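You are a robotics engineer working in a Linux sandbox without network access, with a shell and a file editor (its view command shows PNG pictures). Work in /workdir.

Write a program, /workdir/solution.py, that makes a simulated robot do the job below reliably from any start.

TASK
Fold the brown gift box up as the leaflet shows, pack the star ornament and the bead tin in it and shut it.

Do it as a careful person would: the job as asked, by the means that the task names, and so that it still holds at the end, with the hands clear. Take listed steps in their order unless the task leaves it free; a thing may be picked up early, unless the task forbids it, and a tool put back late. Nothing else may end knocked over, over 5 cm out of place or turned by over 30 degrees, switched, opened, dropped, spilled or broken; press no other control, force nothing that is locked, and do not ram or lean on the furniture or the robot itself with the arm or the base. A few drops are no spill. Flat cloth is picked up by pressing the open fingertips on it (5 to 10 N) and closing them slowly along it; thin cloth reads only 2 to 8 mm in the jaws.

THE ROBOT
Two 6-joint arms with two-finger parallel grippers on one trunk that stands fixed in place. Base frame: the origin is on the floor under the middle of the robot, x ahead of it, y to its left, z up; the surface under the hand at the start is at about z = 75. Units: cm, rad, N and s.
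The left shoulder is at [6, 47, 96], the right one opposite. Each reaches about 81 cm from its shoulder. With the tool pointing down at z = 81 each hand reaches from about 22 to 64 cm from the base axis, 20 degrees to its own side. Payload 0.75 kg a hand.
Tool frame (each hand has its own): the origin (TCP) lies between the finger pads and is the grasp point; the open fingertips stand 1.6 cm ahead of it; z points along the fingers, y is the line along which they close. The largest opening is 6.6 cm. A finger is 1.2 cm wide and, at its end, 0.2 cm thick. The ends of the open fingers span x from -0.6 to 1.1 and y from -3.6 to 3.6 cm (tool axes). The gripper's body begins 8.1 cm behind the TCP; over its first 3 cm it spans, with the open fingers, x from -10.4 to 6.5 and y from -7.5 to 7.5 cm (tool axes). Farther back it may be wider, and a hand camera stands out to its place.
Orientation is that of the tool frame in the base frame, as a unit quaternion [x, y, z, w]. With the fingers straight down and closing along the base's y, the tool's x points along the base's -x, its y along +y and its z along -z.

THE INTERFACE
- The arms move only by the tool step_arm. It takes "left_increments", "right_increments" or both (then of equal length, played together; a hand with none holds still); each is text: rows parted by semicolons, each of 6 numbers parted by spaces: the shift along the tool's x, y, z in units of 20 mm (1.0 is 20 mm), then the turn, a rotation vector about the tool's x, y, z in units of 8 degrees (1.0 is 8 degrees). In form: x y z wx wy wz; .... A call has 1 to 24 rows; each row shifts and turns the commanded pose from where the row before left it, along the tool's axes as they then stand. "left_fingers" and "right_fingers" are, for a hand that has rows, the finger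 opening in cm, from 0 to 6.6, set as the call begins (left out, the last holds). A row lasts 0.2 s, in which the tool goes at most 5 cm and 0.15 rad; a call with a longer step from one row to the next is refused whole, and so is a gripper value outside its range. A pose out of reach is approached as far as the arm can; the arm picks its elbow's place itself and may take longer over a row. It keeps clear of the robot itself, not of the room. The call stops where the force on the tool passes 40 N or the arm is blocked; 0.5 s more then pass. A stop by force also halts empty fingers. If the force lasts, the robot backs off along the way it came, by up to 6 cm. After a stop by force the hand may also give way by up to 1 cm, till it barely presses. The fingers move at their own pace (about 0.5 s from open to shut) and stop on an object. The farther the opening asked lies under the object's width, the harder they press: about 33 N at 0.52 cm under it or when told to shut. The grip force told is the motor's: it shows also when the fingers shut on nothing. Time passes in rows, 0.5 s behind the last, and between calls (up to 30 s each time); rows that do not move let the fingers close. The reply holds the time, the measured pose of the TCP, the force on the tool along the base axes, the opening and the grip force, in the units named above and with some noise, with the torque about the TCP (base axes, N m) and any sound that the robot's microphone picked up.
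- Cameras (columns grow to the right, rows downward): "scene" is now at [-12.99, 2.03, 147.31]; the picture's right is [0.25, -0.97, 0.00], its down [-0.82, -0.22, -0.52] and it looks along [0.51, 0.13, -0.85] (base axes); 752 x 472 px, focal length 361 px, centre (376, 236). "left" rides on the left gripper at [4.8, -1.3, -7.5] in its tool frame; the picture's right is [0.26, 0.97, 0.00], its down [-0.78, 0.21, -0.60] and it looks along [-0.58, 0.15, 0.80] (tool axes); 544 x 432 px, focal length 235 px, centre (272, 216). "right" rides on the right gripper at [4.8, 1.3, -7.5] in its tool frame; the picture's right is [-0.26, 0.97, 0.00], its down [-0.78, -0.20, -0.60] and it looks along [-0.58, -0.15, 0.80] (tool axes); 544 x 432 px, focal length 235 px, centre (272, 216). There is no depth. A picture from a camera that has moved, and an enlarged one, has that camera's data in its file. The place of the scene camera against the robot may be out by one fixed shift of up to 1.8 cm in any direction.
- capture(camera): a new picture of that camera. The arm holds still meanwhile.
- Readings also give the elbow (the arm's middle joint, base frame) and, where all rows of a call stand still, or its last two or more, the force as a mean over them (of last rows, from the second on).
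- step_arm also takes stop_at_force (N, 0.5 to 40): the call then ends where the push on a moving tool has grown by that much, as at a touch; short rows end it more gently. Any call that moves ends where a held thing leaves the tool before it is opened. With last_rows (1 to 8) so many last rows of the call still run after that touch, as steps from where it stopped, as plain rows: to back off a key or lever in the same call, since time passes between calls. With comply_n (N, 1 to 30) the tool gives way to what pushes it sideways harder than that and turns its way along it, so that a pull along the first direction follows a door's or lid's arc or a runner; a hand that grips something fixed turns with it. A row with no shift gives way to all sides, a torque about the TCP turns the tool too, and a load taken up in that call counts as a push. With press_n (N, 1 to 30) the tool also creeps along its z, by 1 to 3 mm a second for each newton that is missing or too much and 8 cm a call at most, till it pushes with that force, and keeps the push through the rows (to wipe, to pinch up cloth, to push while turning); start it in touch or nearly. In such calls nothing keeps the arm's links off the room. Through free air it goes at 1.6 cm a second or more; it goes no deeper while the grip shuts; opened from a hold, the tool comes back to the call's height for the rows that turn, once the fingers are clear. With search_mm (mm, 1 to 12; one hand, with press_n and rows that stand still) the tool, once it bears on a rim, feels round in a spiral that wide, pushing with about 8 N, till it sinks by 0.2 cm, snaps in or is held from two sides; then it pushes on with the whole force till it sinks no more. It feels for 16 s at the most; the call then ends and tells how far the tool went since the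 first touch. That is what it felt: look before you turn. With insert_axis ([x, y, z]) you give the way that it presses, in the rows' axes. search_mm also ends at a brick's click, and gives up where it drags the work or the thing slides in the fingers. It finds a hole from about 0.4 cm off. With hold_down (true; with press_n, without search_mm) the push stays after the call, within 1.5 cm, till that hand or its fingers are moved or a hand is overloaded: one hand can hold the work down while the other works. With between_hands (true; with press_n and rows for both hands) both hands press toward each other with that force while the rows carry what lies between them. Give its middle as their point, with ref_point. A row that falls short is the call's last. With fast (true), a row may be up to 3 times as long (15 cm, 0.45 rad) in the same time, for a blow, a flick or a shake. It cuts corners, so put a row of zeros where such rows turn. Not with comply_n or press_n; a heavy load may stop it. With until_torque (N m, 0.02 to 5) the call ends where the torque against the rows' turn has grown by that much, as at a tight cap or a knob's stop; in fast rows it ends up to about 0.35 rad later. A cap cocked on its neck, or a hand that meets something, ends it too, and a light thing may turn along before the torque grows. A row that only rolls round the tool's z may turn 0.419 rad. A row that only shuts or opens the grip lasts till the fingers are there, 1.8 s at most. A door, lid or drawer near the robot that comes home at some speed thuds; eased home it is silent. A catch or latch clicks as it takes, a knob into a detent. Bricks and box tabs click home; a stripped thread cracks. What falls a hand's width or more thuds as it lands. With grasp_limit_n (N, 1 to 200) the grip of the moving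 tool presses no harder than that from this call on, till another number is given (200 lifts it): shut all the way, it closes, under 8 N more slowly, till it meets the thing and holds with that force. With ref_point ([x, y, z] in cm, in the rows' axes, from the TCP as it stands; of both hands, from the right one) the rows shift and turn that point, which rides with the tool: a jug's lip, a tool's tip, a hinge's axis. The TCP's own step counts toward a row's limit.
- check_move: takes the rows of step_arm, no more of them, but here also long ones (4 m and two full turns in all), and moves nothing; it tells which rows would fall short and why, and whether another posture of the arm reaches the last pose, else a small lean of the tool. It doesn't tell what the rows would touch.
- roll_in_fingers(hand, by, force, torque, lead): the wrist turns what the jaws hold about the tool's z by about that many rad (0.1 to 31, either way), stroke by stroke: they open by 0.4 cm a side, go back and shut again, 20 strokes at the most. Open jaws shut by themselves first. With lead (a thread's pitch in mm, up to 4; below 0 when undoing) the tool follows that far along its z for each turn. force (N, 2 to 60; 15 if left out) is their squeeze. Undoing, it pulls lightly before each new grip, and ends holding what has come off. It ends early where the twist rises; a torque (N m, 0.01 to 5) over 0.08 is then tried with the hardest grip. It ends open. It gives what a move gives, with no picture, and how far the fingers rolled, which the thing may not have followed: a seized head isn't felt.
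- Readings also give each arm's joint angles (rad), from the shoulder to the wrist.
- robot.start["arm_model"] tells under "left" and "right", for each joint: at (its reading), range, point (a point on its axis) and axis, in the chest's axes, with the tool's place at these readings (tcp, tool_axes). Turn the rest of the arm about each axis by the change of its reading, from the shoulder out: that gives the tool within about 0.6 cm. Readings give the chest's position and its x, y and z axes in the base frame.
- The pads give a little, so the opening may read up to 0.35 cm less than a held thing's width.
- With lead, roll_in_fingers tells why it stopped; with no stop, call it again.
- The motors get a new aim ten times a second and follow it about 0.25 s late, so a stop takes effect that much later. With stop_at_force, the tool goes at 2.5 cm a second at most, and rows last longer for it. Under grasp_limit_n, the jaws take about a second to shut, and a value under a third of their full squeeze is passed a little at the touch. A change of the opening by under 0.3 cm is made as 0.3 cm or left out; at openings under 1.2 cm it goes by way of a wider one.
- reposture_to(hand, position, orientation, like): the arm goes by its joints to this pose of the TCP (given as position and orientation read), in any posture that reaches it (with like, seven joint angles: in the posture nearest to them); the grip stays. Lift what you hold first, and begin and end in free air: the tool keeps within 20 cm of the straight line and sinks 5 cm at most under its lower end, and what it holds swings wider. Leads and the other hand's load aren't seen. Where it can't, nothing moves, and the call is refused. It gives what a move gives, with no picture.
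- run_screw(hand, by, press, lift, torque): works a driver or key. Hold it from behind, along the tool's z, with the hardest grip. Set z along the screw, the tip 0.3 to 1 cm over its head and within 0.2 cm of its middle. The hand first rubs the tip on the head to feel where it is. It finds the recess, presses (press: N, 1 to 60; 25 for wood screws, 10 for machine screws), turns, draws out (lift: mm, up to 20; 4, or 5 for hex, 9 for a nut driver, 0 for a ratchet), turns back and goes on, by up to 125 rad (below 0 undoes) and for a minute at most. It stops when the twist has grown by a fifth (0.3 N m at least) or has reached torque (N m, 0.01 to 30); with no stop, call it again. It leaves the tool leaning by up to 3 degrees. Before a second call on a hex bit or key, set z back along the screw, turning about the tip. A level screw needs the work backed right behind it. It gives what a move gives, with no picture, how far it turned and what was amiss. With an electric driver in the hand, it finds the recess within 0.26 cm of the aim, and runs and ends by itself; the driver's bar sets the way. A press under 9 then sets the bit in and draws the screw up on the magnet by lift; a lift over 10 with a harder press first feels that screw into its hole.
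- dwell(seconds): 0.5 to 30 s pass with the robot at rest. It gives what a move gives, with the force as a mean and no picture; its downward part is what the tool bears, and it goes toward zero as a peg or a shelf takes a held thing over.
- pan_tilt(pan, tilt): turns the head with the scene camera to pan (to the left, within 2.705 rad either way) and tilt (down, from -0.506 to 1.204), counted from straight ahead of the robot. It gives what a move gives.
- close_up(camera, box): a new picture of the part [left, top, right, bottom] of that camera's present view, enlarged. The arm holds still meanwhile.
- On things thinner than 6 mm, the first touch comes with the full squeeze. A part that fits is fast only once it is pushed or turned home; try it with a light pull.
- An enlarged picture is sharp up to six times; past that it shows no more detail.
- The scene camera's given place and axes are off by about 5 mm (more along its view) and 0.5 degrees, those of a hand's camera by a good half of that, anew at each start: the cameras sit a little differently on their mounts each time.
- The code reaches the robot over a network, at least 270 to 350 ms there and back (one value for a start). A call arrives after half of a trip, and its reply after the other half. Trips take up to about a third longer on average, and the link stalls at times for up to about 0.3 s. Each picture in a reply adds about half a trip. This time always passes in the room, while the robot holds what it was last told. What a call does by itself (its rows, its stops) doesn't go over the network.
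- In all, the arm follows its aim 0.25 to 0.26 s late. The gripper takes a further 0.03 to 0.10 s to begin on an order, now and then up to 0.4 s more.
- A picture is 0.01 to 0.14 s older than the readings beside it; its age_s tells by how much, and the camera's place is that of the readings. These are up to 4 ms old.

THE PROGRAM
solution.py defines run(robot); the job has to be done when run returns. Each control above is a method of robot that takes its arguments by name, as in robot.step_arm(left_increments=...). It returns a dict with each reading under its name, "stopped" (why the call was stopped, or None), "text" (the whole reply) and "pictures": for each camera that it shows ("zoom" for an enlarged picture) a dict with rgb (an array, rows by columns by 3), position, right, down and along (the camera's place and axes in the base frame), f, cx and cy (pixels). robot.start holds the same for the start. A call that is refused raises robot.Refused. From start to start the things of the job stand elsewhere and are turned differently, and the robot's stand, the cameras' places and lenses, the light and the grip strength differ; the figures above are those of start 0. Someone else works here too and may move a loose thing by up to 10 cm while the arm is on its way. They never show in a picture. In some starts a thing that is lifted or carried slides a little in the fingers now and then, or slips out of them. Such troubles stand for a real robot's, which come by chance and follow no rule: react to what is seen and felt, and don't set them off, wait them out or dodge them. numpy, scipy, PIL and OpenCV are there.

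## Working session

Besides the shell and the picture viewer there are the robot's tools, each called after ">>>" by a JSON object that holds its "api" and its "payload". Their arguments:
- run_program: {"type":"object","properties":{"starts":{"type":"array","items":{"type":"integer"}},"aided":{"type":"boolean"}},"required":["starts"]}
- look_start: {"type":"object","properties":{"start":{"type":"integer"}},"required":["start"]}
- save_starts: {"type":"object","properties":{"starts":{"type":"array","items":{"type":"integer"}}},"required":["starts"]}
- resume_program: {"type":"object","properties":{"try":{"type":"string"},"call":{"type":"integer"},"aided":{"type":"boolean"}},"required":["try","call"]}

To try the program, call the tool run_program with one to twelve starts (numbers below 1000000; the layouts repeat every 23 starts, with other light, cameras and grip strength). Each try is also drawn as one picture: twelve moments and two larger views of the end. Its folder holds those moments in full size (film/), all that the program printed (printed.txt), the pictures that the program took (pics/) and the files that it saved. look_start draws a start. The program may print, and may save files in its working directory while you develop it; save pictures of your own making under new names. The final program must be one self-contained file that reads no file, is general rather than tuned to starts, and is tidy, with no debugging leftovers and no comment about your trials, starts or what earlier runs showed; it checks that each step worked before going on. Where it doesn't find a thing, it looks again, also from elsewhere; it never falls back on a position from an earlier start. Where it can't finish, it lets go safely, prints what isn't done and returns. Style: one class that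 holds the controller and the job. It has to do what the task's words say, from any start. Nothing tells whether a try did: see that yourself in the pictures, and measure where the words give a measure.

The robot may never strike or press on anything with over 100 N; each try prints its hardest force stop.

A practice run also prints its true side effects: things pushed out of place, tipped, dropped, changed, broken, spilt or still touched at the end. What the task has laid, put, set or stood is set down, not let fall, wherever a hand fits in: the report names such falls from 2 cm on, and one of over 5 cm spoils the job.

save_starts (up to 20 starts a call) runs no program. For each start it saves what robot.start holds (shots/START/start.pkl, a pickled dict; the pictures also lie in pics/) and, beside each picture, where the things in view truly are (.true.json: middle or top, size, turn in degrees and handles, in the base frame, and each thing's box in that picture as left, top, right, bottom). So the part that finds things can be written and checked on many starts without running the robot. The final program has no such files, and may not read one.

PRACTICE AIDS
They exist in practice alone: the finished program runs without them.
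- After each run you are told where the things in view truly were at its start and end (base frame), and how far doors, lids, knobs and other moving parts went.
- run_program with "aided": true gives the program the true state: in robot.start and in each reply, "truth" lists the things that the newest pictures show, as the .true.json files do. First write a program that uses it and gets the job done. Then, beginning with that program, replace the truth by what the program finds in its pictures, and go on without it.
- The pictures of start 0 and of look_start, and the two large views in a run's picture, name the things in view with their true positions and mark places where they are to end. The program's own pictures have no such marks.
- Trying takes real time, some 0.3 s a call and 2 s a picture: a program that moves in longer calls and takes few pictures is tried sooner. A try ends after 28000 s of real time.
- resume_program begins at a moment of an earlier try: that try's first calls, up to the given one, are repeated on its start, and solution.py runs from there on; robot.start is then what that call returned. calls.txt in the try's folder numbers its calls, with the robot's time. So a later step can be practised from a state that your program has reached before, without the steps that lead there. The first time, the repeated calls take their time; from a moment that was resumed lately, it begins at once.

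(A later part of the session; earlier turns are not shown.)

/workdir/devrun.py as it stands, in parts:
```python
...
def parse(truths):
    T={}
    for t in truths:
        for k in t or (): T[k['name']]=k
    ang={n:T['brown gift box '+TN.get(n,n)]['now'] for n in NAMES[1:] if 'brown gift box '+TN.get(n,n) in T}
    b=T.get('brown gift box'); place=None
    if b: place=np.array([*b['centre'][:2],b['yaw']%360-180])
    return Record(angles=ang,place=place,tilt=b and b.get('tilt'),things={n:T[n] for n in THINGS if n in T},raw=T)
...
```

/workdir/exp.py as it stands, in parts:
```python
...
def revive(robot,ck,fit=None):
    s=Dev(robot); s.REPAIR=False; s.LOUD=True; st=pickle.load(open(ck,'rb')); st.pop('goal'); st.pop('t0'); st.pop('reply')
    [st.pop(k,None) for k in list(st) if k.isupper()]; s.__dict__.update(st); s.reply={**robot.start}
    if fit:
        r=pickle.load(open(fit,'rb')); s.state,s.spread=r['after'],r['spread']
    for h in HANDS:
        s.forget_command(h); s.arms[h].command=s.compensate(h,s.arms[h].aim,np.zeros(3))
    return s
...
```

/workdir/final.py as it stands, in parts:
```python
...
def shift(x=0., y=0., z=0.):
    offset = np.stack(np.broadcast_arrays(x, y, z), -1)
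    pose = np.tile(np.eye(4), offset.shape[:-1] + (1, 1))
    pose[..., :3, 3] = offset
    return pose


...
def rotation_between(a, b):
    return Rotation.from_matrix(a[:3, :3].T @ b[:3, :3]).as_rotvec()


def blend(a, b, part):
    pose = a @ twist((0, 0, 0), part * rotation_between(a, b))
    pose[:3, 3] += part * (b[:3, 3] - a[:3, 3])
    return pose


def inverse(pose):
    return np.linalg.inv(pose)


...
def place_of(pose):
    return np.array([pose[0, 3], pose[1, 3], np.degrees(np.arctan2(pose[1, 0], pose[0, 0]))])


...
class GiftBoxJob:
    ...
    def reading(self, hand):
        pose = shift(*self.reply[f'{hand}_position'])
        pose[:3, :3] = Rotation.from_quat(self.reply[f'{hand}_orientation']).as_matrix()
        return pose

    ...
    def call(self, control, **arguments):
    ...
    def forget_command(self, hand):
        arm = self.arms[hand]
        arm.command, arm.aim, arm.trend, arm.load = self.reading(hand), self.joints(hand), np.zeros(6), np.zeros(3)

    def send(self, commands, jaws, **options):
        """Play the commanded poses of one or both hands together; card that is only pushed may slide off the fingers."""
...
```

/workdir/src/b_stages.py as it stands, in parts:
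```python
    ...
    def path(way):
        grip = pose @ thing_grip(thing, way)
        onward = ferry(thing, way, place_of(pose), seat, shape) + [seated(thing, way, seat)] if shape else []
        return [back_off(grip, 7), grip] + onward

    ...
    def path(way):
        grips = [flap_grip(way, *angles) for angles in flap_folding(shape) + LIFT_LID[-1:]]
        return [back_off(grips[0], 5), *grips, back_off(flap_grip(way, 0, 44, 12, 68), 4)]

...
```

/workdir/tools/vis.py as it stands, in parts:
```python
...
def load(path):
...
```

>>> {"api": "resume_program", "payload": {"try": "098_start248", "call": 474, "aided": true}}

```text
start 248: the program ran to its end; ended at 1077 s after 2 calls; force stops 1, the hardest at 40 N; side effects: gift box front is still touched; gift box inner is still touched; gift box flap is still touched; picture: runs/104_start248/film.png
truly, at the start (base frame, cm): brown gift box middle [44.8, -3.0, 75.1], turned 159.0 degrees; star ornament middle [44.9, 24.0, 76.4], turned -77.0 degrees; brown gift box inside top [44.8, -3.2, 75.3], turned 159.0 degrees; bead tin middle [54.2, 24.5, 76.4], turned -87.0 degrees; folded yellow t-shirt middle [40.0, 41.5, 78.1], turned -89.0 degrees; folded red t-shirt middle [41.0, 41.9, 76.0], turned -91.0 degrees; brown gift box right back ear middle [31.5, -9.3, 75.1], turned to 0.0 degrees (shut 90.0, open 0.0); ornament board middle [49.7, 24.3, 75.3], turned -87.0 degrees; brown gift box back wall middle [41.0, -13.0, 75.1], turned to -0.0 degrees (shut 90.0, open 0.0); brown gift box right side middle [35.3, 0.6, 75.1], turned to -0.0 degrees (shut 90.0, open 0.0); brown gift box right lid wing middle [28.6, -19.6, 75.1], turned to 0.0 degrees (shut 90.0, open 0.0);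 brown gift box lid middle [37.3, -22.6, 75.1], turned to 0.0 degrees (shut 90.0, open 0.0); blue t-shirt middle [65.6, 45.0, 77.8], its own corners (two of the hem, then the upper outer ends) [[63.8, 38.7, 75.2], [72.5, 41.6, 75.2], [75.2, 44.6, 75.1], [57.4, 40.6, 75.1]], the middle of its top edge [67.7, 55.0, 75.2], 20% lying open; brown gift box left back ear middle [50.5, -16.7, 75.1], turned to 0.0 degrees (shut 90.0, open 0.0); brown gift box right front ear middle [39.2, 10.7, 75.1], turned to -0.0 degrees (shut 90.0, open 0.0); brown gift box left lid wing middle [45.7, -26.2, 75.1], turned to 0.0 degrees (shut 90.0, open 0.0)
truly, at the end (base frame, cm): brown gift box middle [36.3, -0.8, 75.2], turned -172.0 degrees; star ornament middle [44.9, 24.0, 76.4], turned -77.0 degrees; brown gift box inside top [36.3, -1.0, 75.3], turned -172.0 degrees; bead tin middle [54.2, 24.5, 76.4], turned -87.0 degrees; brown gift box inner wall middle [35.2, 6.6, 77.8], turned to 93.8 degrees (shut 90.0, open 0.0); brown gift box front wall middle [35.1, 7.2, 77.8], turned to 90.1 degrees (shut 90.0, open 0.0); brown gift box wall top middle [35.1, 6.9, 80.3], turned to 86.8 degrees (shut 90.0, open 0.0); brown gift box left front ear middle [39.8, 7.6, 77.8], turned to 89.7 degrees (shut 90.0, open 0.0); brown gift box lid flap middle [37.2, -7.1, 96.7], turned to -10.8 degrees (shut 90.0, open 0.0); brown gift box left side middle [43.9, 0.3, 77.7], turned to 89.1 degrees (shut 90.0, open 0.0); brown gift box right side middle [28.6, -2.0, 77.7], turned to 89.1 degrees (shut 90.0, open 0.0); brown gift box lid middle [37.5, -9.1, 87.2], turned to 40.2 degrees (shut 90.0, open 0.0); brown gift box right lid wing middle [28.4, -10.4, 87.5], turned to 0.9 degrees (shut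 90.0, open 0.0); brown gift box left back ear middle [42.2, -8.0, 77.8], turned to 87.7 degrees (shut 90.0, open 0.0); brown gift box right back ear middle [32.6, -9.4, 77.7], turned to 87.7 degrees (shut 90.0, open 0.0); brown gift box back wall middle [37.6, -10.0, 77.5], turned to 64.7 degrees (shut 90.0, open 0.0)
truly, parts that move: brown gift box right back ear turns from 90 (shut) to 0 (open) degrees: 0 at the start, -2.5 to 147.9 on the way, 87.7 at the end; brown gift box back wall turns from 90 (shut) to 0 (open) degrees: -0 at the start, -1.2 to 64.7 on the way, 64.7 at the end; brown gift box right side turns from 90 (shut) to 0 (open) degrees: -0 at the start, -0 to 136.3 on the way, 89.1 at the end; brown gift box right lid wing turns from 90 (shut) to 0 (open) degrees: 0 at the start, 0 to 1.3 on the way, 0.9 at the end; brown gift box lid turns from 90 (shut) to 0 (open) degrees: 0 at the start, -0.8 to 40.2 on the way, 40.2 at the end; brown gift box left back ear turns from 90 (shut) to 0 (open) degrees: 0 at the start, -4.2 to 147.6 on the way, 87.7 at the end; brown gift box right front ear turns from 90 (shut) to 0 (open) degrees: -0 at the start, -2.4 to 148 on the way, 89.7 at the end; brown gift box left lid wing turns from 90 (shut) to 0 (open) degrees: 0 at the start, 0 to 0.7 on the way, 0.5 at the end
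scene ([36.3, -0.8, 75.2], -172.0, 0) front=90.1 top=86.8 inner=93.8 lid=40.2 flap=-10.8 Rs=89.1 Rf=89.7 Rb=87.7 Rw=0.9 Ls=89.1 Lf=89.7 Lb=87.7 65 (r 12.1 vs 12.0)
right ([36.3, -0.8, 75.2], -172.0, 0) front=90.1 top=86.8 inner=93.8 back=64.7 lid=40.2 flap=-10.8 Rs=89.1 Rb=87.7 Rw=0.9 Ls=89.1 Lf=89.7 Lb=87.7 65 (r 12.1 vs 12.0)
{'left_position': [36.08, 7.28, 77.42], 'left_ft_force': [-3.1, 3.6, 0.2], 'left_mean force': [-2.71, 4.16, 0.54], 'left_opening': 0.84, 'left_grasp_force': 25.2, 'right_position': [34.1, -8.18, 98.15], 'right_ft_force': [-0.4, -3.9, 0.4], 'right_mean force': [-0.35, -4.09, 1.04], 'right_opening': 0.21, 'right_grasp_force': 24.8, 'chest position': [-0.01, -0.0, 96.0]}
```

```bash
cd /workdir; cat > tools/nudge.py <<'EOF'
import sys,glob,pickle; sys.path.insert(0,'/workdir')
from devrun import *
last={}
for f in sorted(glob.glob('runs/%s/fit*.pkl'%sys.argv[1])):
    r=pickle.load(open(f,'rb')); T=parse([v['truth'] for v in r['views']])
    for n,k in T.raw.items():
        if 'gift box' in n or 'centre' not in k: continue
        c=np.array(k['centre'])
        if n not in last or np.linalg.norm(c-last[n][0])>.25: print(f[-7:-4],r['step'],n,c,'was seen at',last.get(n,(0,0))[1],r['state'][:3])
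        last[n]=c,f[-7:-4]
print(r['mat'],r['clutter'] if len(str(r['clutter']))<600 else len(r['clutter']))
EOF
python tools/nudge.py 099_start258; grep -E "haul|BEGIN|TROUBLE" runs/099_start258/log.txt | cut -c1-150; cat src/e_planner.py
```

```text
001  star ornament [35.3 29.1 76.4] was seen at 0 [45.4 -0.1 -8. ]
001  bead tin [44.5 30.  76.4] was seen at 0 [45.4 -0.1 -8. ]
001  folded yellow t-shirt [40.  46.5 78.1] was seen at 0 [45.4 -0.1 -8. ]
001  paint dabber [ 39.  -34.5  78.9] was seen at 0 [45.4 -0.1 -8. ]
001  folded red t-shirt [41. 47. 76.] was seen at 0 [45.4 -0.1 -8. ]
001  ornament board [40.  29.6 75.3] was seen at 0 [45.4 -0.1 -8. ]
001  orange beaker [ 49.  -36.   77.3] was seen at 0 [45.4 -0.1 -8. ]
011 pinch right side paint dabber [ 39.2 -35.6  78.9] was seen at 009 [41.8  3.6 37.5]
011 pinch right side orange beaker [ 50.6 -37.1  77.3] was seen at 009 [41.8  3.6 37.5]
[[ 27.5 -29.5]
 [ 73.5  35. ]] [(array([[  1. ,   0.1,   0. , -42.9],
       [ -0.1,   1. ,   0. , -25.5],
       [  0. ,   0. ,   1. , -75. ],
       [  0. ,   0. ,   0. ,   1. ]]), array([-10.1,  -4.8,  -1. ]), array([10.1,  4.8,  2.4]))]
[13 31s] BEGIN pinch right side [45.3  0.  -8.8] cost 1.5 ['right -6 -7.5 180']
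[33 102s] BEGIN pinch right side [45.4 -0.3 -7.8] cost 2.9 ['right -6 -15 0']
[52 139s] BEGIN pinch right side [45.  -0.3 -7.8] cost 3.0 ['left 6 15 0']
[69 176s] BEGIN pinch right side [45.  -0.9 -7.8] cost 4.8 ['left 6 22.5 180']
[81 202s] haul left [44.9 -0.8 -7.8] -> [42.  -0.  37.5]
[85 217s] haul left [42.  -0.  37.5] -> [40.   3.  37.5]
[90 225s] BEGIN pinch left side [41.5  3.6 38.2] cost 0.3 ['left 0 -7.5 0']
[107 262s] BEGIN pinch left side [41.6  3.8 38.1] cost 0.3 ['left 0 -7.5 0']
[125 298s] BEGIN pinch left side [41.2  3.5 38.3] cost 0.6 ['left -3 0 0']
[138 321s] haul left [41.2  3.5 38.4] -> [40.   3.  37.5]
[142 336s] haul left [40.   3.  37.5] -> [40.   3.  37.5]
[146 344s] BEGIN bend left side [40.5  2.8 37.6] cost 0.4 ['left -3 0 0']
[158 373s] haul left [40.5  2.8 37.6] -> [40.   3.  37.5]
[162 380s] BEGIN ear right back ear [40.1  3.2 37.8] cost 0.3 ['right 0 180', 'left 3 17 4 0 135 180']
[204 457s] haul right [40.1  3.2 37. ] -> [36.  3.  0.]
[208 466s] BEGIN ear left back ear [36.2  3.   0.5] cost 2.5 ['right 6 180', 'left -3 17 4 0 135 180']
[241 525s] BEGIN pinch inner [36.3  3.1  1.1] cost 1.2 ['left 0 0 0']
[261 564s] BEGIN pinch inner [36.3  3.   1.1] cost 1.0 ['left 0 0 0']
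[277 599s] BEGIN ear right front ear [36.4  2.6  0.7] cost 0.4 ['left 0 0', 'right -3 -22 4 45 45 0']
[303 656s] BEGIN ear left front ear [36.3  2.6  1.3] cost 0.3 ['left 0 0', 'right 3 -15 4 225 45 0']
[327 712s] BEGIN curl [36.2  2.6  1.1] cost 0.9 ['left 0 0 0']
[337 732s] haul left [36.2  2.6  1.1] -> [38.  3. 30.]
[357 773s] BEGIN push [38.   3.4 29.8] cost 2.0 ['left 0 10 0', 'right -3 -3.5 4 180 45 0']
[379 830s] BEGIN roll [38.1  3.1 29.5] cost 2.3 ['left 2.5 20 0', 'right 0 180', 'right -6 -12 135 180']
[449 978s] haul left [38.1  3.1 30.1] -> [36.   3.  -7.5]
[453 985s] BEGIN ear again left back ear [35.9  3.  -7.4] cost 0.9 ['right 6 180', 'left -4 0 0']
[499 1062s] haul left [35.9  3.  -7.7] -> [40.   3.  37.5]
[503 1070s] BEGIN back [40.   3.  37.6] cost 2.4 ['right 3 20 180', 'left 4 20 0']

    # ------------------------------------------------------------------------ the planner

    def strain(self, hand, places, task, obstacles=None):
        """What each way of doing a task costs a hand, with the box at each of the places."""
        balls, costs = hand_balls(task.opening), []
        for some in np.array_split(places, task.tools.size * len(places) // 500000 + 1):
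            tools = lying(some, MAT_HEIGHT)[:, None, None] @ task.tools
            joints, slack = self.solve(hand, tools)
            cost = (task.costs + shortfall(joint_margin(joints).min(-1) - .03, .25) + shortfall(slack.min(-1) - task.slack, 2.5)
                    + .1 * np.abs(joints[..., 5]).max(-1) + BARRED * (np.abs(np.diff(joints, axis=-2)) > 3.3).any((-1, -2)))
            viable = cost < BARRED
            centres = apply(tools[viable], balls[:, :3])
            off_mat = ((centres[..., -2:, 0] < self.mat[0, 0] + 1) & (centres[..., -2:, 2] < MAT_HEIGHT + 1.3)).any((-1, -2))
            cost[viable] += shortfall(clearance(centres, balls[:, 3], obstacles or self.obstacles).min(-1) + .2, 1.5) + BARRED * off_mat
            costs.append(cost)
        return np.vstack(costs)

    def crowding(self, places, shape):
        """What it costs that the box comes near each of the other things, and that its base leaves the mat."""
        rim = apply(lying(places, MAT_HEIGHT), rim_points(shape)[::2])
        return np.array([shortfall(clearance(rim, 0, [obstacle]) - .3, 1.2) for obstacle in self.obstacles]
                        + [shortfall(rim[..., PIECES.panel[::2] == 0, 0].min(-1) - self.mat[0, 0] + 3.5, 3.5)])

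    def passage(self):
        """What it costs to slide the box to each of the places, coming nearer to things than it is already."""
        here = self.state[PLACE]
        costs = np.array([self.crowding(places, self.shape()) for places in np.linspace(here, self.places, 10)])
        return (costs.max(0) - costs[0]).sum(0) + np.linalg.norm((self.places - here) / (20, 20, 60), axis=1)

    def weigh(self, key, places):
        """The cost of a stage for each place of the box, leading hand and way, and the other hand's best ways."""
        first, *others = self.stages[key].tasks
        costs = np.stack([self.strain(hand, places, first) for hand in HANDS], 1)
        partners = np.zeros((len(others),) + costs.shape, np.int16)
        middle = lying(places.mean(0), MAT_HEIGHT)
        for lead, (hand, other) in enumerate((HANDS, HANDS[::-1])):
            for number, task in enumerate(others):
                helping = self.strain(other, places, task)
                mine, theirs = (part.min(0) < part.min() + 6 for part in (costs[:, lead], helping))
                clash = shortfall(arm_gaps(arm_balls(hand, middle @ first.tools[mine, -number:], first.opening),
                                           arm_balls(other, middle @ task.tools[theirs], task.opening)) - ARM_GUARD, 3.5)
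                costs[:, lead, ~mine] += BARRED
                for row, offers in enumerate(helping[:, theirs]):
                    costs[row, lead, mine] += (clash + offers).min(1)
                    partners[number, row, lead, mine] = np.flatnonzero(theirs)[(clash + offers).argmin(1)]
        return costs, partners

    def plan(self):
        """Work out, from the last stage backward, what each place of the box is worth for the rest of the job."""
        (near, right), (_, left) = self.mat
        places = grid(np.arange(near + 6, near + 23, 2), np.arange(max(right + 15, -28), min(left - 15, 28), 1.5),
                      180 * round(self.state[2] / 180) + np.arange(-37.5, 55, 7.5))
        crowding = [self.crowding(places, stage.shape).sum(0) for stage in self.stages.values()]
        self.places = places[np.min(crowding, 0) < BARRED]
        later = np.zeros(len(self.places))
        for key, stage in reversed(self.stages.items()):
            self.tabulate(key)
            stage.later, worth = later, stage.table.min((1, 2)) * (not stage.spare) + later
            later = np.minimum(worth - worth.min(), MOVE_COST)

    def tabulate(self, key):
        stage = self.stages[key]
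        crowding = self.crowding(self.places, stage.shape).sum(0)
        stage.table = np.full((len(self.places), 2, len(stage.tasks[0].costs)), 3. * BARRED)
        stage.table[crowding < BARRED] = self.weigh(key, self.places[crowding < BARRED])[0]
        stage.table += crowding[:, None, None]

    @staticmethod
    def blame(stage, place, ways):
        """Remember a failure, so that the next try goes about it differently with both hands."""
        stage.failures.append((place, ways[0].index))
        for helping, way in zip(stage.tasks[1:], ways[1:]):
            helping.costs = helping.costs + (helping.values == helping.values[way.index[1]]).mean(1) / 2

    def disfavour(self, key, places):
        """Ways that are like one that has failed cost more, and so does its hand near the place where it failed."""
        stage = self.stages[key]
        costs, values = np.zeros((len(places),) + stage.table.shape[1:]), stage.tasks[0].values
        for place, (lead, option) in stage.failures:
            costs[:, lead] += np.exp(-(((places - place) / (4, 4, 12)) ** 2).sum(1))[:, None] + (values == values[option]).mean(1)
        return costs

    def choose(self, key, extra=0., held=None):
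        """The hands and ways for a stage with the box where it is, and their cost."""
        stage, here = self.stages[key], self.state[None, PLACE]
        costs, partners = self.weigh(key, here)
        costs = (costs + extra + self.disfavour(key, here))[0]
        lead, option = held.index if held else np.unravel_index(costs.argmin(), costs.shape)
        ways = [way_of(stage.tasks[0], lead, option)]
        ways += [way_of(task, 1 - lead, partner[0, lead, option]) for task, partner in zip(stage.tasks[1:], partners)]
        return ways, costs[lead, option]

    def begin(self, key, extra=0., task=None):
        """Move the box first if that pays, then share the stage's tasks out between the hands; `task` replaces the leading one."""
        stage = self.stages[key]
        if task:
            stage.tasks[0] = task
            self.tabulate(key)
        worth = (stage.table + extra + self.disfavour(key, self.places)).min((1, 2)) + stage.later
        for price in (MOVE_COST, 3 * MOVE_COST, BARRED, None):
            ways, cost = self.choose(key, extra)
            nearest = np.linalg.norm((self.places - self.state[PLACE]) / (1, 1, 4), axis=1).argmin()
            if price is None or not self.move_box(worth, cost + stage.later[nearest] - price):
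                break
        self.chosen = stage, self.state[PLACE].copy(), ways
        return ways

    def move_box(self, worth, bid):
        """Take the box by a standing wall to a better place, if there is one that is worth less than the bid."""
        walls = ['front'] if self.locked() else [name for name in ('right side', 'left side') if self.angle(name) > 62]
        if worth.min() >= bid or not walls or self.angle('back', 'lid') > 135:
            return False
        self.survey()
        total, offers = worth + self.passage(), []
        for name in walls:
            grips = holding_front() if name == 'front' else carrying(name, self.angle(name))
            for lead, hand in enumerate(HANDS):
                effort = np.maximum(self.strain(hand, self.places, grips), self.strain(hand, self.state[None, PLACE], grips))
                costs = (total[:, None] + effort / 3 + BARRED * (effort > BARRED)).min(0)
                offers.append((costs.min(), name, way_of(grips, lead, costs.argmin())))
        cost, name, way = min(offers, key=lambda offer: offer[0])
        if cost >= bid + 1:
            return False
        if name == 'front':
            self.hold_front(way)
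        else:
            self.take(way, lambda: side_grip(name, way, self.angle(name)))
        self.haul(way.hand, worth)
        self.review()
        return True

    def haul(self, hand, worth, lift=.3):
        """Slide the box, held by a wall, to the best of the places that this grip can take it to."""
        tip, here = self.tip(hand), self.state[PLACE].copy()
        tool = tip @ rz(self.arms[hand].flip) @ TIP_TO_TOOL
        grip = Record(tools=np.array([[tool, back_off(tool, 4)]]), costs=0, opening=1, slack=.5)
        effort = self.strain(hand, self.places, grip)[:, 0]
        swing = np.abs(self.solve(hand, lying(self.places, MAT_HEIGHT) @ tool)[0] - self.arms[hand].aim).max(1)
        there = self.places[np.argmin(worth + self.passage() + effort / 3 + BARRED * ((effort > BARRED) | (swing > 2.5)))]
        path = inverse(self.box()) @ lying(np.linspace(here, there, 4), MAT_HEIGHT) @ tip
        try:
            self.go(hand, *above(path, lift), path[-1], pace=1.5, swing=4)
        finally:
            moved = inverse(self.box()) @ self.tool(hand, self.arms[hand].aim) @ inverse(tool)
            self.state[PLACE] = np.r_[place_of(self.box() @ moved)[:2], here[2] + place_of(moved)[2]]
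```

```bash
cd /workdir; cat src/d_vision.py
```

```text
    # ------------------------------------------------------------------------ the eyes

    def camera_pose(self, view):
        error = self.state[ERRORS[view.camera]]
        askew = twist((0, 0, 0), error[3:6])
        if view.camera == 'scene':
            return shift(*error[:3]) @ view.pose @ askew
        mount = self.arms[view.camera].mount
        return self.tool(view.camera, view.joints) @ inverse(TIP_TO_TOOL) @ askew @ TIP_TO_TOOL @ mount

    def pixels(self, view, points):
        return project(view, inverse(self.camera_pose(view)), points)

    def snap(self, camera, around=None):
        """Take a picture; that of the scene camera is enlarged around the given points, else around the box."""
        if camera == 'scene':
            rims = np.vstack([rim_points(self.shape()), rim_points({**self.shape(), **self.unsure})])
            seen = self.pixels(self.head, apply(self.box(), rims) if around is None else around)
            low, high = seen.min(0) - 14, seen.max(0) + 14
            corners = np.r_[np.maximum(low, 0), np.minimum(high, self.head.size)]
            picture = self.call('close_up', camera=camera, box=[int(value) for value in corners])['pictures']['zoom']
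        else:
            picture = self.call('capture', camera=camera)['pictures'][camera]
        view = develop(camera, picture)
        if camera != 'scene':
            view.joints = self.joints(camera)
            if self.arms[camera].mount is None:
                self.arms[camera].mount = camera_mount(view)
        return view

    def evidence(self, view):
        """+1 for card on the mat, -1 for bare mat, 0 for what tells nothing."""
        if self.mat is None:
            return view.card - view.green
        camera, (width, height) = self.camera_pose(view), view.size
        rays = np.c_[(grid(range(0, height, 4), range(0, width, 4))[:, ::-1] + 1.5 - view.centre) / view.focus,
                     np.ones(-(-width // 4) * -(-height // 4))] @ camera[:3, :3].T
        ground = camera[:3, 3] + rays * ((camera[2, 3] - MAT_HEIGHT) / np.maximum(-rays[:, 2], 1e-3))[:, None]
        free = ((ground[:, :2] > self.mat[0] + 1) & (ground[:, :2] < self.mat[1] - 1)).all(1)
        free &= clearance(ground[:, None], 1., self.clutter) > 0
        free = cv2.resize(free.reshape(-1, -(-width // 4)).astype(np.float32), (width, height))
        return view.card * free - view.green

    def search(self, view, image, points, weights, place, height, spans, steps):
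        """The place (x, y, yaw) near a guess where weighted points collect the most from an image, and that sum."""
        camera = inverse(self.camera_pose(view))
        scale = view.focus / max(5., np.linalg.norm(apply(camera, [(*place[:2], height)])))
        for step in steps:
            soft = np.pad(cv2.GaussianBlur(image, (0, 0), max(.5, .4 * step[0] * scale)), 1)
            offsets = grid(*(np.arange(-round(span / size), round(span / size) + 1) * size
                             for span, size in zip(spans, (step[0], *step))))
            scores = []
            for part in np.array_split(offsets, len(offsets) // 2000 + 1):
                seen = project(view, camera @ lying(place + part, height), points)
                column, row = np.moveaxis(np.clip(np.rint(seen), -1, view.size).astype(int) + 1, -1, 0)
                scores.append(soft[row, column] @ weights)
            scores = np.concatenate(scores)
            best = np.argmax(scores - .002 * np.linalg.norm(offsets / (1, 1, 5), axis=1) / step[0] ** .5)
            place, spans = place + offsets[best], (step[0], step[0], min(spans[2], step[1]))
        return place, scores[best]

    def sight_box(self, view, spans):
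        """Find the box roughly by its silhouette and pull the estimate toward it; tells how well it matched."""
        shape, camera = self.shape(), self.camera_pose(view)
        eye, bare = (inverse(self.box()) @ camera)[:3, 3], ~carried_by(self.unsure)[PIECES.panel]
        for state in (shape, {**shape, **self.unsure}):
            bare &= np.isinf(first_hit(panel_frames(state), eye, rim_points(shape, -.5), -1))
        points = np.vstack([rim_points(shape, inset)[bare] for inset in (.5, -.5)])
        steps = [step for step in ((1.6, 6), (.6, 2), (.25, .8)) if step[0] < spans[0] / 2]
        place, score = self.search(view, self.evidence(view), points, np.repeat((1, -1), bare.sum()) / len(points),
                                   self.state[PLACE].copy(), MAT_HEIGHT, spans, steps)
        if view.camera == 'scene':
            self.state[PLACE] = place
            return score
        rays, prior = apply(inverse(camera) @ lying(place, MAT_HEIGHT), points), (self.state.copy(), inverse(self.spread))
        inside = (np.abs(project(view, np.eye(4), rays) / view.size - .5) < .5).all(1)
        for _ in range(3):
            camera, model = self.camera_pose(view), apply(self.box(), points[inside])
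            ways = [unit(np.cross(rays[inside] @ camera[:3, :3].T, camera[:3, axis])) for axis in (0, 1)]
            self.update([(self.sensitivity(view, model, across, 0), ((camera[:3, 3] - model) * across).sum(1), np.ones(len(model)))
                         for across in ways], *prior)
        return score

    def sensitivity(self, view, points, across, panels):
        """How far points of the box seem to move along `across` for each number of the estimate."""
        def about(pivots, axes):
            return np.einsum('ni,nki->nk', across, np.cross(axes, points[:, None] - pivots))

        frames, camera = self.box() @ panel_frames(self.shape()), self.camera_pose(view)
        rates = np.zeros((len(points), len(self.state)))
        rates[:, PLACE] = np.c_[across[:, :2], np.radians(about(frames[0, :3, 3], [(0, 0, 1)]))]
        rates[:, ANGLES] = np.radians(about(frames[1:, :3, 3], frames[1:, :3, 0])) * CARRIES[panels, 1:]
        if view.camera == 'scene':
            rates[:, ERRORS['scene']] = -np.c_[across, about(camera[:3, 3], camera[:3, :3].T)]
        else:
            error = self.state[ERRORS[view.camera]]
            tips = self.tool(view.camera, view.joints) @ inverse(TIP_TO_TOOL)
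            pivots, axes = joint_axes(view.camera, view.joints + error[6:])
            rates[:, ERRORS[view.camera]] = -np.c_[across, about(tips[:3, 3], tips[:3, :3].T), about(pivots + error[:3], axes)]
        return rates

    def update(self, rows, prior, information):
        """One Gauss-Newton step on rows of (sensitivity, offset, weight); gives the new information matrix."""
        rates, offsets, weights = (np.concatenate(part) for part in zip(*rows))
        total = information + rates.T @ (rates * weights[:, None])
        self.state += np.linalg.solve(total, rates.T @ (weights * offsets) + information @ (prior - self.state))
        return total

    def edges(self, view, shape, panels, reach):
        """Look for the visible outline pieces of some panels within about `reach` of where they should be."""
        camera, frames = self.camera_pose(view), self.box() @ panel_frames(shape)
        eye, chosen = camera[:3, 3], np.flatnonzero(panels[PIECES.panel])
        frame = frames[PIECES.panel[chosen]]
        along, outward, points = (np.einsum('nij,nj->ni', frame[:, :3, :3], part[chosen])
                                  for part in (PIECES.along, PIECES.outward, PIECES.centre))
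        points = points + frame[:, :3, 3]
        across = unit(np.cross(along, points - eye))
        across *= np.sign((across * outward).sum(1))[:, None]
        slant = (frame[:, :3, 2] * across).sum(1)
        points = points + frame[:, :3, 2] * np.sign(slant)[:, None] * CARD / 2
        cut_face = CARD * np.abs(slant) * (((eye - points) * outward).sum(1) > 0)
        depth = first_hit(frames, eye, points + .06 * across, PIECES.panel[chosen])
        distance, bare = (points - eye) @ camera[:3, 2], np.isinf(depth)
        inside = (np.abs(project(view, inverse(camera), points) / view.size - .5) < .485).all(1)
        keep = inside & (distance > 3) & (depth > -.25) & (bare | ~PIECES.crease[chosen])
        chosen, points, along, across, cut_face, distance, bare = (
            part[keep] for part in (chosen, points, along, across, cut_face, distance, bare))
        step = np.maximum(.06, distance / view.focus)[:, None]
        count = int(np.clip(2.2 * reach / .06, 3, 30)) + 7
        offsets = np.arange(-count, count + 1) * step
        lines = points[:, None] + along[:, None] * (PIECES.size[chosen, None] * np.linspace(-.4, .4, 6))[..., None]
        seen = project(view, inverse(camera), lines[:, None] + (offsets[..., None] * across[:, None])[:, :, None])
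        score = edge_scores(view, seen, bare, np.rint(cut_face[:, None] / step).astype(int))
        peak = (score[:, 1:-1] >= score[:, :-2]) & (score[:, 1:-1] > score[:, 2:])
        gated = score[:, 1:-1] * peak * np.exp(-.5 * (offsets[:, 1:-1] / np.maximum(reach, 1.2 * step)) ** 2)
        rows, best = np.arange(len(score)), gated.argmax(1) + 1
        before, at, after = (score[rows, best + k] for k in (-1, 0, 1))
        offset = offsets[rows, best] + step[:, 0] * np.clip(.5 * (before - after) / np.minimum(before - 2 * at + after, -1e-6), -.5, .5)
        return Record(panel=PIECES.panel[chosen], size=PIECES.size[chosen], points=points, across=across, offset=offset,
                      strength=np.minimum(gated.max(1, initial=0), 1), pixel=distance / view.focus,
                      open=sample(view.open, seen[:, count]).mean(1) > .9)

    def agreement(self, view, shape, panels, par=.3):
        """By how much a picture shows the outline just where it should be, over a share of its length that counts as par."""
        found = self.edges(view, shape, panels, .12)
        return (found.size * found.open * (found.strength - par)).sum()

    def fit(self, views, panels, reaches, nudge=0.):
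        """Refine the whole estimate on the edges of some panels; gives the new information matrix."""
        prior, information = self.state.copy(), inverse(self.spread)
        self.state += nudge
        for reach in reaches:
            rows = []
            for view in views:
                found = self.edges(view, self.shape(), panels, reach)
                weight = found.size * (found.strength > .2) * found.strength / (.15 ** 2 + (1.5 * found.pixel) ** 2)
                weight /= 1 + (found.offset / (reach / 2.5 + found.pixel / 2)) ** 2
                rows.append((self.sensitivity(view, found.points, found.across, found.panel), found.offset, weight))
            total = self.update(rows, prior, information)
        return total

    def coverage(self, view, shape, evidence):
        """The evidence for card inside the box's outline, in square cm."""
        corners = np.vstack([apply(self.box() @ panel_frames(shape) @ shift(z=z), np.pad(OUTLINES, ((0, 0), (0, 0), (0, 1))))
                             for z in (-CARD / 2, CARD / 2)])
        camera = inverse(self.camera_pose(view))
        mask = np.zeros(evidence.shape, np.uint8)
        for outline in apply(camera, corners):
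            outline = clip_near(outline)
            if len(outline):
                cv2.fillPoly(mask, [np.rint(8 * project(view, np.eye(4), outline)).astype(np.int32)], 1, shift=3)
        distance = np.linalg.norm(apply(camera, self.box()[None, :3, 3]))
        return cv2.sumElems(evidence * mask)[0] * (distance / view.focus) ** 2

    def scan(self, views):
        """Try the unsure creases at all their angles, from how they should be and from how they were; keep the best."""
        names, expected = [name for name in NAMES if name in self.unsure], self.shape()
        evidence = [self.evidence(view) for view in views]

        def support(creases, shape):
            seen = sum(self.agreement(view, shape, carried_by(creases)) + .5 * self.coverage(view, shape, image)
                       for view, image in zip(views, evidence))
            unsprung = max(0, shape['flap'] - FLAP_REST - 7) * (shape['back'] + shape['lid'] < 150)
            return seen - unsprung - sum(min(abs(shape[name] - expected[name]), 20) for name in names) / 10

        def improve(shape):
            for name in [name for name in names if name != 'top'] * min(len(names), 2):
                trials = [{**shape, name: angle} for angle in np.r_[np.arange(-12, 97, 2.5), shape[name] + np.arange(-5, 6)]]
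                child = {'back': 'lid', 'lid': 'flap', 'front': 'inner'}.get(name)
                if child in names:
                    trials += [{**trial, child: shape[child] + shape[name] - trial[name]} for trial in trials[::2]]
                shape = max(trials, key=partial(support, [name]))
            return shape

        starts = [expected, {**expected, **self.unsure}][:len(names)]
        self.state[ANGLES] = list(max(map(improve, starts), key=partial(support, names)).values())

    def register(self, views):
        """Fit all panels. In a new posture an arm may err by more than the search for edges reaches, so try other starts too."""
        state, spread = self.state, self.spread

        def outcome(view=None, aside=None):
            self.state, self.spread, nudge = state.copy(), spread.copy(), np.zeros(len(state))
            if view:
                self.doubt(ERRORS[view.camera], np.multiply(ARM_DOUBT, .7))
                nudge[ERRORS[view.camera]][:3] = self.camera_pose(view)[:3, :2] @ aside
            information = self.fit(views, EVERY_PANEL, (.5, .35, .25, .18, .14, .14), nudge)
            score = sum(self.agreement(each, self.shape(), EVERY_PANEL) for each in views) - 6 * bool(view)
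            return Record(score=score, state=self.state, spread=inverse(information))

        best = outcome()
        for view in views:
            for distance, par in ((.9, .7), (1.8, .6)) if view.camera in HANDS else ():
                self.state = best.state
                if self.agreement(view, self.shape(), EVERY_PANEL, par) < 0:
                    others = [outcome(view, aside) for aside in grid(*[(-distance, 0, distance)] * 2)]
                    best = max(best, *others, key=lambda result: result.score)
        self.state, self.spread = best.state, best.spread

    def refit(self, views, searching=False):
        """Bring the estimate up to date from pictures taken while the box lay still; a search settles the unsure creases."""
        self.doubt(PLACE, (.25, .25, 1) if self.engaged else (1, 1, 3))
        self.doubt(ANGLES, [12. if name in self.unsure and name != 'top' else 1.5 for name in NAMES[1:]])
        for name in ('top', 'inner') if self.locked() else ():
            index = ANGLES.start + NAMES.index(name) - 1
            self.spread[index] = self.spread[:, index] = 0
            self.state[index], self.spread[index, index] = 90, .1
        for view in views:
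            self.doubt(ERRORS[view.camera], 0 if view.camera == 'scene' else ARM_DRIFT)
        if searching and self.unsure:
            self.fit(views, ~carried_by(self.unsure), (1.2, .8, .5, .3, .2))
            self.scan(views)
            self.unsure = {}
        self.register(views)

    def recognise(self, views):
        """Settle the unsure creases; tells whether the first picture bears the outcome out."""
        self.refit(views, searching=True)
        return self.agreement(views[0], self.shape(), EVERY_PANEL, .48) > 0

    def shows_lying(self, camera, reach):
        """Whether a new picture shows the box lying within about `reach` of where it lay; the estimate stays as it is."""
        view, panels, kept = self.snap(camera), ~carried_by(self.unsure), (self.state.copy(), self.spread.copy())
        self.doubt(PLACE, (1, 1, 3))
        self.fit([view], panels, np.geomspace(reach, .14, 6))
        agreement = self.agreement(view, self.shape(), panels)
        self.state, self.spread = kept
        return agreement > 0

    def locate(self):
        """Look for the box all over the mat, turning the head till it is seen."""
        for pan, tilt in ((-.15, .95), (-.45, .9), (.2, .9), (0, .7)):
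            self.call('pan_tilt', pan=pan, tilt=tilt)
            self.state[PLACE] = 0
            if self.survey():
                self.state[PLACE] = (*self.mat.mean(0), 0)
                if self.sight_box(self.head, (*np.ptp(self.mat, axis=0) / 2 - 5, 180)) > LEAST_MATCH:
                    return
        raise RuntimeError('the box is not to be seen')

    def look_down(self):
        """A picture from the head in which the box has been sighted, and whether the box lay where it was thought to."""
        stayed = True
        for _ in range(3):
            before, view = self.state[PLACE].copy(), self.snap('scene')
            if self.sight_box(view, (13, 13, 30)) < LEAST_MATCH:
                self.clear_away()
                self.locate()
            elif np.abs((self.state[PLACE] - before) / (1.5, 1.5, 5)).max() < 1:
                break
            stayed = False
        return view, stayed

    def survey(self):
        """Find the mat and what else lies on it; whatever is beyond its sides counts as occupied."""
        self.head = view = develop('scene', self.call('capture', camera='scene')['pictures']['scene'])
        xs, ys = np.arange(18, 90, .5), np.arange(-75, 55, .5)
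        seen = self.pixels(view, grid(xs, ys, [MAT_HEIGHT])).reshape(len(xs), len(ys), 2)
        green = cv2.morphologyEx((sample(view.green, seen) > .5).astype(np.uint8), cv2.MORPH_CLOSE, np.ones((3, 3)))
        _, labels, stats, _ = cv2.connectedComponentsWithStats(green)
        rows, columns = np.nonzero(green.astype(bool) & (stats[labels, cv2.CC_STAT_AREA] > 200))
        if not len(rows):
            return False
        self.mat = np.percentile(np.c_[xs[rows], ys[columns]], (.3, 99.7), axis=0)
        (near, right), (far, left) = self.mat
        self.clutter = []
        if self.state[PLACE].any():
            ground = grid(xs, ys, [MAT_HEIGHT])
            rays = unit(ground - self.camera_pose(view)[:3, 3])
            box = clearance((ground[:, None] - rays[:, None] * np.arange(0, 26, 1.5)[:, None]), 1.1,
                            panel_blocks(self.shape(), self.box())) < 0
            other = ((ground[:, :2] > self.mat[0] + .7) & (ground[:, :2] < (min(far, 62), left - .7))).all(1) & ~box
            other = other.reshape(green.shape) & ~green.astype(bool)
            other = cv2.morphologyEx(other.astype(np.uint8), cv2.MORPH_OPEN, np.ones((5, 5)))
            for contour in cv2.findContours(other, cv2.RETR_EXTERNAL, cv2.CHAIN_APPROX_SIMPLE)[0]:
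                centre, size, yaw = cv2.minAreaRect(np.c_[xs[contour[:, 0, 1]], ys[contour[:, 0, 0]]].astype(np.float32))
                half = np.array(size) / 2 + .3
                top = BOARD_HEIGHT if half.max() > 6.5 and self.set_down == THINGS.keys() else 2.4
                self.clutter.append(block((*-half, -1), (*half, top), shift(*centre, MAT_HEIGHT) @ rz(yaw)))
        self.bounds = [block((-99, -199, 0), (19, 199, 84.5)), block((far - 1, -199, 0), (199, 199, 140)),
                       block((30, -199, 0), (199, right - 2, 85)), block((0, left + 1, 0), (199, 199, 81))]
        self.obstacles = self.bounds + [(frame, low - .5, high + .5) for frame, low, high in self.clutter]
        return True

    def find_thing(self, name, view, guess, spans):
        """Where the star or the tin is seen, with the height that it stands at, or None."""
        thing = THINGS[name]

        def match(look):
            place, height, reach = np.array(guess, float), MAT_HEIGHT + BOARD_HEIGHT, (*spans, thing.twist)
            for steps in ([(.7, 12), (.2, 4)], [(.2, 3), (.07, 1)]):
                place, score = self.search(view, getattr(view, thing.colour), *look, place, height, reach, steps)
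                height, reach = self.floor(place), (.8, .8, min(thing.twist, 6))
            return Record(place=place, height=height, score=score)

        found = max(map(match, thing.looks), key=lambda found: found.score)
        return found if found.score > .45 else None

    def floor(self, place):
        """The height of what lies under a place: the base of the box, the board or the mat."""
        point = np.array([(*place[:2], MAT_HEIGHT)])
        if np.abs(apply(inverse(self.box()), point)[0, :2]).max() < 7.6:
            return MAT_HEIGHT + CARD
        boards = [part for part in self.clutter if part[2][:2].max() > 6.5]
        return MAT_HEIGHT + BOARD_HEIGHT * (clearance(point, 0, boards) < 0)
```

```bash
cd /workdir; python - <<'EOF'
import sys,pickle; sys.path.insert(0,'/workdir')
from devrun import *
for n in (4,6,8,9,10,11):
    r=pickle.load(open('runs/099_start258/fit%03d.pkl'%n,'rb'))
    print(n,r['step'],r['state'][:3],r['after'][:3])
    for f,lo,hi in r['clutter']: print('    ',place_of(inverse(f)),lo,hi)
EOF
sed -n '/\[69 /,/\[90 /p' runs/099_start258/log.txt | cut -c1-170
```

```text
4 pinch right side [45.9 -1.  -8. ] [45.6 -0.2 -7.9]
     [40.5 28.5 90. ] [-4.8 -9.8 -1. ] [4.8 9.8 2.4]
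6 pinch right side [45.4 -0.3 -7.8] [45.3 -0.2 -7.7]
     [40.5 28.5 90. ] [-4.8 -9.8 -1. ] [4.8 9.8 2.4]
8 pinch right side [45.  -0.3 -7.8] [44.6 -0.4 -7.6]
     [40.5 28.5 90. ] [-4.8 -9.8 -1. ] [4.8 9.8 2.4]
9 pinch right side [45.2 -0.8 -8.4] [45.  -0.9 -7.8]
     [40.5 28.5 90. ] [-4.8 -9.8 -1. ] [4.8 9.8 2.4]
10 pinch right side [44.7 -0.9 -7. ] [44.9 -0.8 -7.8]
     [39.5 29.  90. ] [-4.8 -9.8 -1. ] [4.8 9.8 2.4]
11 pinch right side [41.8  3.6 37.5] [41.5  3.6 38.2]
     [39.5 29.  90. ] [-4.8 -9.8 -1. ] [4.8 9.8 2.4]
[69 176s] fit 9 sl 0s true [45.2 -0.7 -8. ] perr [-0.2 -0.2  0.2]  | Rs=22(+1)
[69 176s] GOAL fold the right side up lack 54 real 162
[69 176s] BEGIN pinch right side [45.  -0.9 -7.8] cost 4.8 ['left 6 22.5 180']
[73 183s] fit 10 ls 1s true [45.2 -0.7 -8. ] perr [-0.3 -0.1  0.2]  | Rf=-0(-3)
[75 187s]   move l op 5.75/0 r0.0 tip [-10.2    6.16   2.75] miss [-0.   0.2 -0.3] F [2 0 1]
[76 188s]   move l op 5.75/0 r0.1 tip [-10.07   5.97   3.  ] miss [ 0.1 -0.  -0. ] F [-1  0 -2]
[77 190s]   move l op 5.75/0 r0.0 tip [-10.31   6.14   0.45] miss [-0.2  0.1 -0.1] F [ 1 -1  3]
[78 192s]   move l op 4.45/7 r0.5 tip [-10.25   6.4    0.18] miss [-0.5  0.4 -0.3] F [-1  0  5]
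[79 196s]   move l op 0.23/18 r-0.1 tip [-7.6   6.12  3.34] miss [0.1 0.1 0.1] F [-3  2  1]
[80 198s]   move l op 0.20/31 r-0.3 tip [-7.45  6.12  3.37] miss [0.2 0.1 0.1] F [-1  2  2]
[81 202s]   move l op 0.20/31 r-0.4 tip [-12.55  -0.65   3.41] miss [0.  0.1 0.2] F [-3  5  7]
[81 202s] haul left [44.9 -0.8 -7.8] -> [42.  -0.  37.5]
[82 205s]   move l op 0.20/31 r43.2 tip [-4.74  6.03  1.84] miss [ 0.4  0.  -0.3] F [ 0  1 17]
[84 215s]   move l op 0.20/31 r-8.0 tip [-8.31  6.21  3.36] miss [-0.2  0.2  0. ] F [0 4 4]
[85 217s]   move l op 0.20/31 r-8.5 tip [-7.45  9.58  3.39] miss [ 0.4 -0.   0.1] F [-1 -2  9]
[85 217s] haul left [42.  -0.  37.5] -> [40.   3.  37.5]
[90 225s] fit 11 s 0s true [41.9  3.7 38. ] perr [-0.4 -0.1  0.2]  | front=1(-3)
```

```bash
cd /workdir; cat > solution.py <<'EOF'
import sys; sys.path.insert(0,'/workdir')
from exp import *
def run(robot):
    def tail(r): return ' | '.join(l for l in r['text'].split('\n') if not l.startswith(('chest','head','left_','right_t','right_el','right_g','right_mean')))
    print(tail(robot.start)); print('STOPPED',robot.start['stopped'])
    s=revive(robot,'/workdir/runs/099_start248/ck13.pkl'); s.LOUD=False
    def miss(tag):
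        for h in HANDS: print(tag,h,'miss',np.array2string((s.reading(h)-s.arms[h].command)[:3,3],precision=2),np.array2string(np.degrees(rotation_between(s.reading(h),s.arms[h].command)),precision=2))
    def move(z):
        for h in HANDS: s.send({h:[blend(s.arms[h].command,shift(z=z)@s.arms[h].command,k) for k in (.25,.5,.75,1,1)]},{})
    for h in HANDS: s.forget_command(h)
    move(8); miss('up'); move(-3); miss('down')
    for h in HANDS:
        p=s.arms[h].command; j=s.reply[h+'_joint angles']
        s.call('reposture_to',hand=h,position=list(map(float,p[:3,3])),orientation=list(map(float,Rotation.from_matrix(p[:3,:3]).as_quat())),like=list(map(float,j)))
    miss('reposture'); move(3); miss('up again'); move(-3); miss('down again')
EOF
```

```text
(no output)
```

>>> {"api": "resume_program", "payload": {"try": "098_start248", "call": 40, "aided": false}}

```text
start 248: the program ran to its end; ended at 139 s after 10 calls; force stops 1, the hardest at 40 N; side effects: none; picture: runs/105_start248/film.png
truly, at the start (base frame, cm): brown gift box middle [44.8, -3.0, 75.1], turned 159.0 degrees; star ornament middle [44.9, 24.0, 76.4], turned -77.0 degrees; brown gift box inside top [44.8, -3.2, 75.3], turned 159.0 degrees; bead tin middle [54.2, 24.5, 76.4], turned -87.0 degrees; folded yellow t-shirt middle [40.0, 41.5, 78.1], turned -89.0 degrees; folded red t-shirt middle [41.0, 41.9, 76.0], turned -91.0 degrees; brown gift box right back ear middle [31.5, -9.3, 75.1], turned to 0.0 degrees (shut 90.0, open 0.0); ornament board middle [49.7, 24.3, 75.3], turned -87.0 degrees; brown gift box back wall middle [41.0, -13.0, 75.1], turned to -0.0 degrees (shut 90.0, open 0.0); brown gift box right side middle [35.3, 0.6, 75.1], turned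 to -0.0 degrees (shut 90.0, open 0.0); brown gift box right lid wing middle [28.6, -19.6, 75.1], turned to 0.0 degrees (shut 90.0, open 0.0); brown gift box lid middle [37.3, -22.6, 75.1], turned to 0.0 degrees (shut 90.0, open 0.0); blue t-shirt middle [65.6, 45.0, 77.8], its own corners (two of the hem, then the upper outer ends) [[63.8, 38.7, 75.2], [72.5, 41.6, 75.2], [75.2, 44.6, 75.1], [57.4, 40.6, 75.1]], the middle of its top edge [67.7, 55.0, 75.2], 20% lying open; brown gift box left back ear middle [50.5, -16.7, 75.1], turned to 0.0 degrees (shut 90.0, open 0.0); brown gift box right front ear middle [39.2, 10.7, 75.1], turned to -0.0 degrees (shut 90.0, open 0.0); brown gift box left lid wing middle [45.7, -26.2, 75.1], turned to 0.0 degrees (shut 90.0, open 0.0)
truly, at the end (base frame, cm): brown gift box middle [44.3, -3.3, 75.2], turned 159.0 degrees; star ornament middle [44.9, 24.0, 76.4], turned -77.0 degrees; bead tin middle [54.2, 24.5, 76.4], turned -87.0 degrees; brown gift box right side middle [34.9, 0.3, 75.9], turned to 17.4 degrees (shut 90.0, open 0.0); brown gift box right back ear middle [31.1, -9.7, 75.9], turned to 0.1 degrees (shut 90.0, open 0.0); brown gift box back wall middle [40.5, -13.3, 75.2], turned to 0.3 degrees (shut 90.0, open 0.0); brown gift box right front ear middle [38.7, 10.4, 75.9], turned to 0.0 degrees (shut 90.0, open 0.0); brown gift box front wall middle [48.1, 6.7, 75.2], turned to 0.1 degrees (shut 90.0, open 0.0); brown gift box right lid wing middle [28.2, -19.9, 75.2], turned to 0.0 degrees (shut 90.0, open 0.0); brown gift box wall top middle [49.2, 9.4, 75.2], turned to -0.0 degrees (shut 90.0, open 0.0); brown gift box left side middle [53.9, -6.9, 75.2], turned to -0.0 degrees (shut 90.0, open 0.0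); brown gift box lid middle [36.9, -22.8, 75.2], turned to -0.3 degrees (shut 90.0, open 0.0); brown gift box left back ear middle [50.0, -16.9, 75.2], turned to 0.1 degrees (shut 90.0, open 0.0); brown gift box inner wall middle [50.2, 12.1, 75.2], turned to -0.0 degrees (shut 90.0, open 0.0); brown gift box left front ear middle [57.7, 3.1, 75.2], turned to 0.0 degrees (shut 90.0, open 0.0); brown gift box left lid wing middle [45.3, -26.4, 75.2], turned to -0.0 degrees (shut 90.0, open 0.0)
truly, parts that move: brown gift box right back ear turns from 90 (shut) to 0 (open) degrees: 0 at the start, 0 to 0.1 on the way, 0.1 at the end; brown gift box back wall turns from 90 (shut) to 0 (open) degrees: -0 at the start, -0 to 0.3 on the way, 0.3 at the end; brown gift box right side turns from 90 (shut) to 0 (open) degrees: -0 at the start, -0 to 45.7 on the way, 17.4 at the end; brown gift box right lid wing turns from 90 (shut) to 0 (open) degrees: 0 at the start, 0 to 0 on the way, 0 at the end; brown gift box lid turns from 90 (shut) to 0 (open) degrees: 0 at the start, -0.4 to 0 on the way, -0.3 at the end; brown gift box left back ear turns from 90 (shut) to 0 (open) degrees: 0 at the start, 0 to 0.1 on the way, 0.1 at the end; brown gift box right front ear turns from 90 (shut) to 0 (open) degrees: -0 at the start, -0 to -0 on the way, 0 at the end; brown gift box left lid wing turns from 90 (shut) to 0 (open) degrees: 0 at the start, 0 to 0 on the way, -0 at the end
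time_s: 121.8 | right_position: [35.49, -3.39, 78.31] | right_orientation: [-0.532, 0.769, 0.317, -0.156] | right_ft_force: [3.6, 3.8, -0.1] | right_opening: 4.62 | right_joint angles: [0.737, 1.012, 0.0, 1.025, 0.684, 1.422, -0.695] | right joints allow a turn about the tool's z of: [3.665, -2.269] | stops so far: 1, the hardest at 40 N | stopped in row 1 (right hand): the force on the tool passed its limit at 40 N (the readings are from after the stop); the commanded pose is now the measured one
STOPPED stopped in row 1 (right hand): the force on the tool passed its limit at 40 N (the readings are from after the stop); the commanded pose is now the measured one
up left miss [-0.09 -0.03 -0.18] [0. 0. 0.]
up right miss [-0.3  -0.27 -0.99] [ 0.43 -0.91 -0.64]
down left miss [ 0.13 -0.03  0.05] [-0.12  0.01 -0.23]
down right miss [0.12 0.04 0.81] [-0.53  0.41  0.32]
reposture left miss [ 0.08  0.   -0.09] [-0.01 -0.22 -0.24]
reposture right miss [-0.13 -0.14 -0.59] [ 0.   -0.52 -0.53]
up again left miss [-0.19  0.05 -0.53] [ 0.08 -0.81  0.08]
up again right miss [-0.54 -0.59 -2.37] [ 0.93 -2.1  -1.68]
down again left miss [ 0.    0.05 -0.27] [ 0.2  -0.69 -0.26]
down again right miss [-0.08 -0.21 -0.58] [-0.07 -0.76 -0.79]
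```

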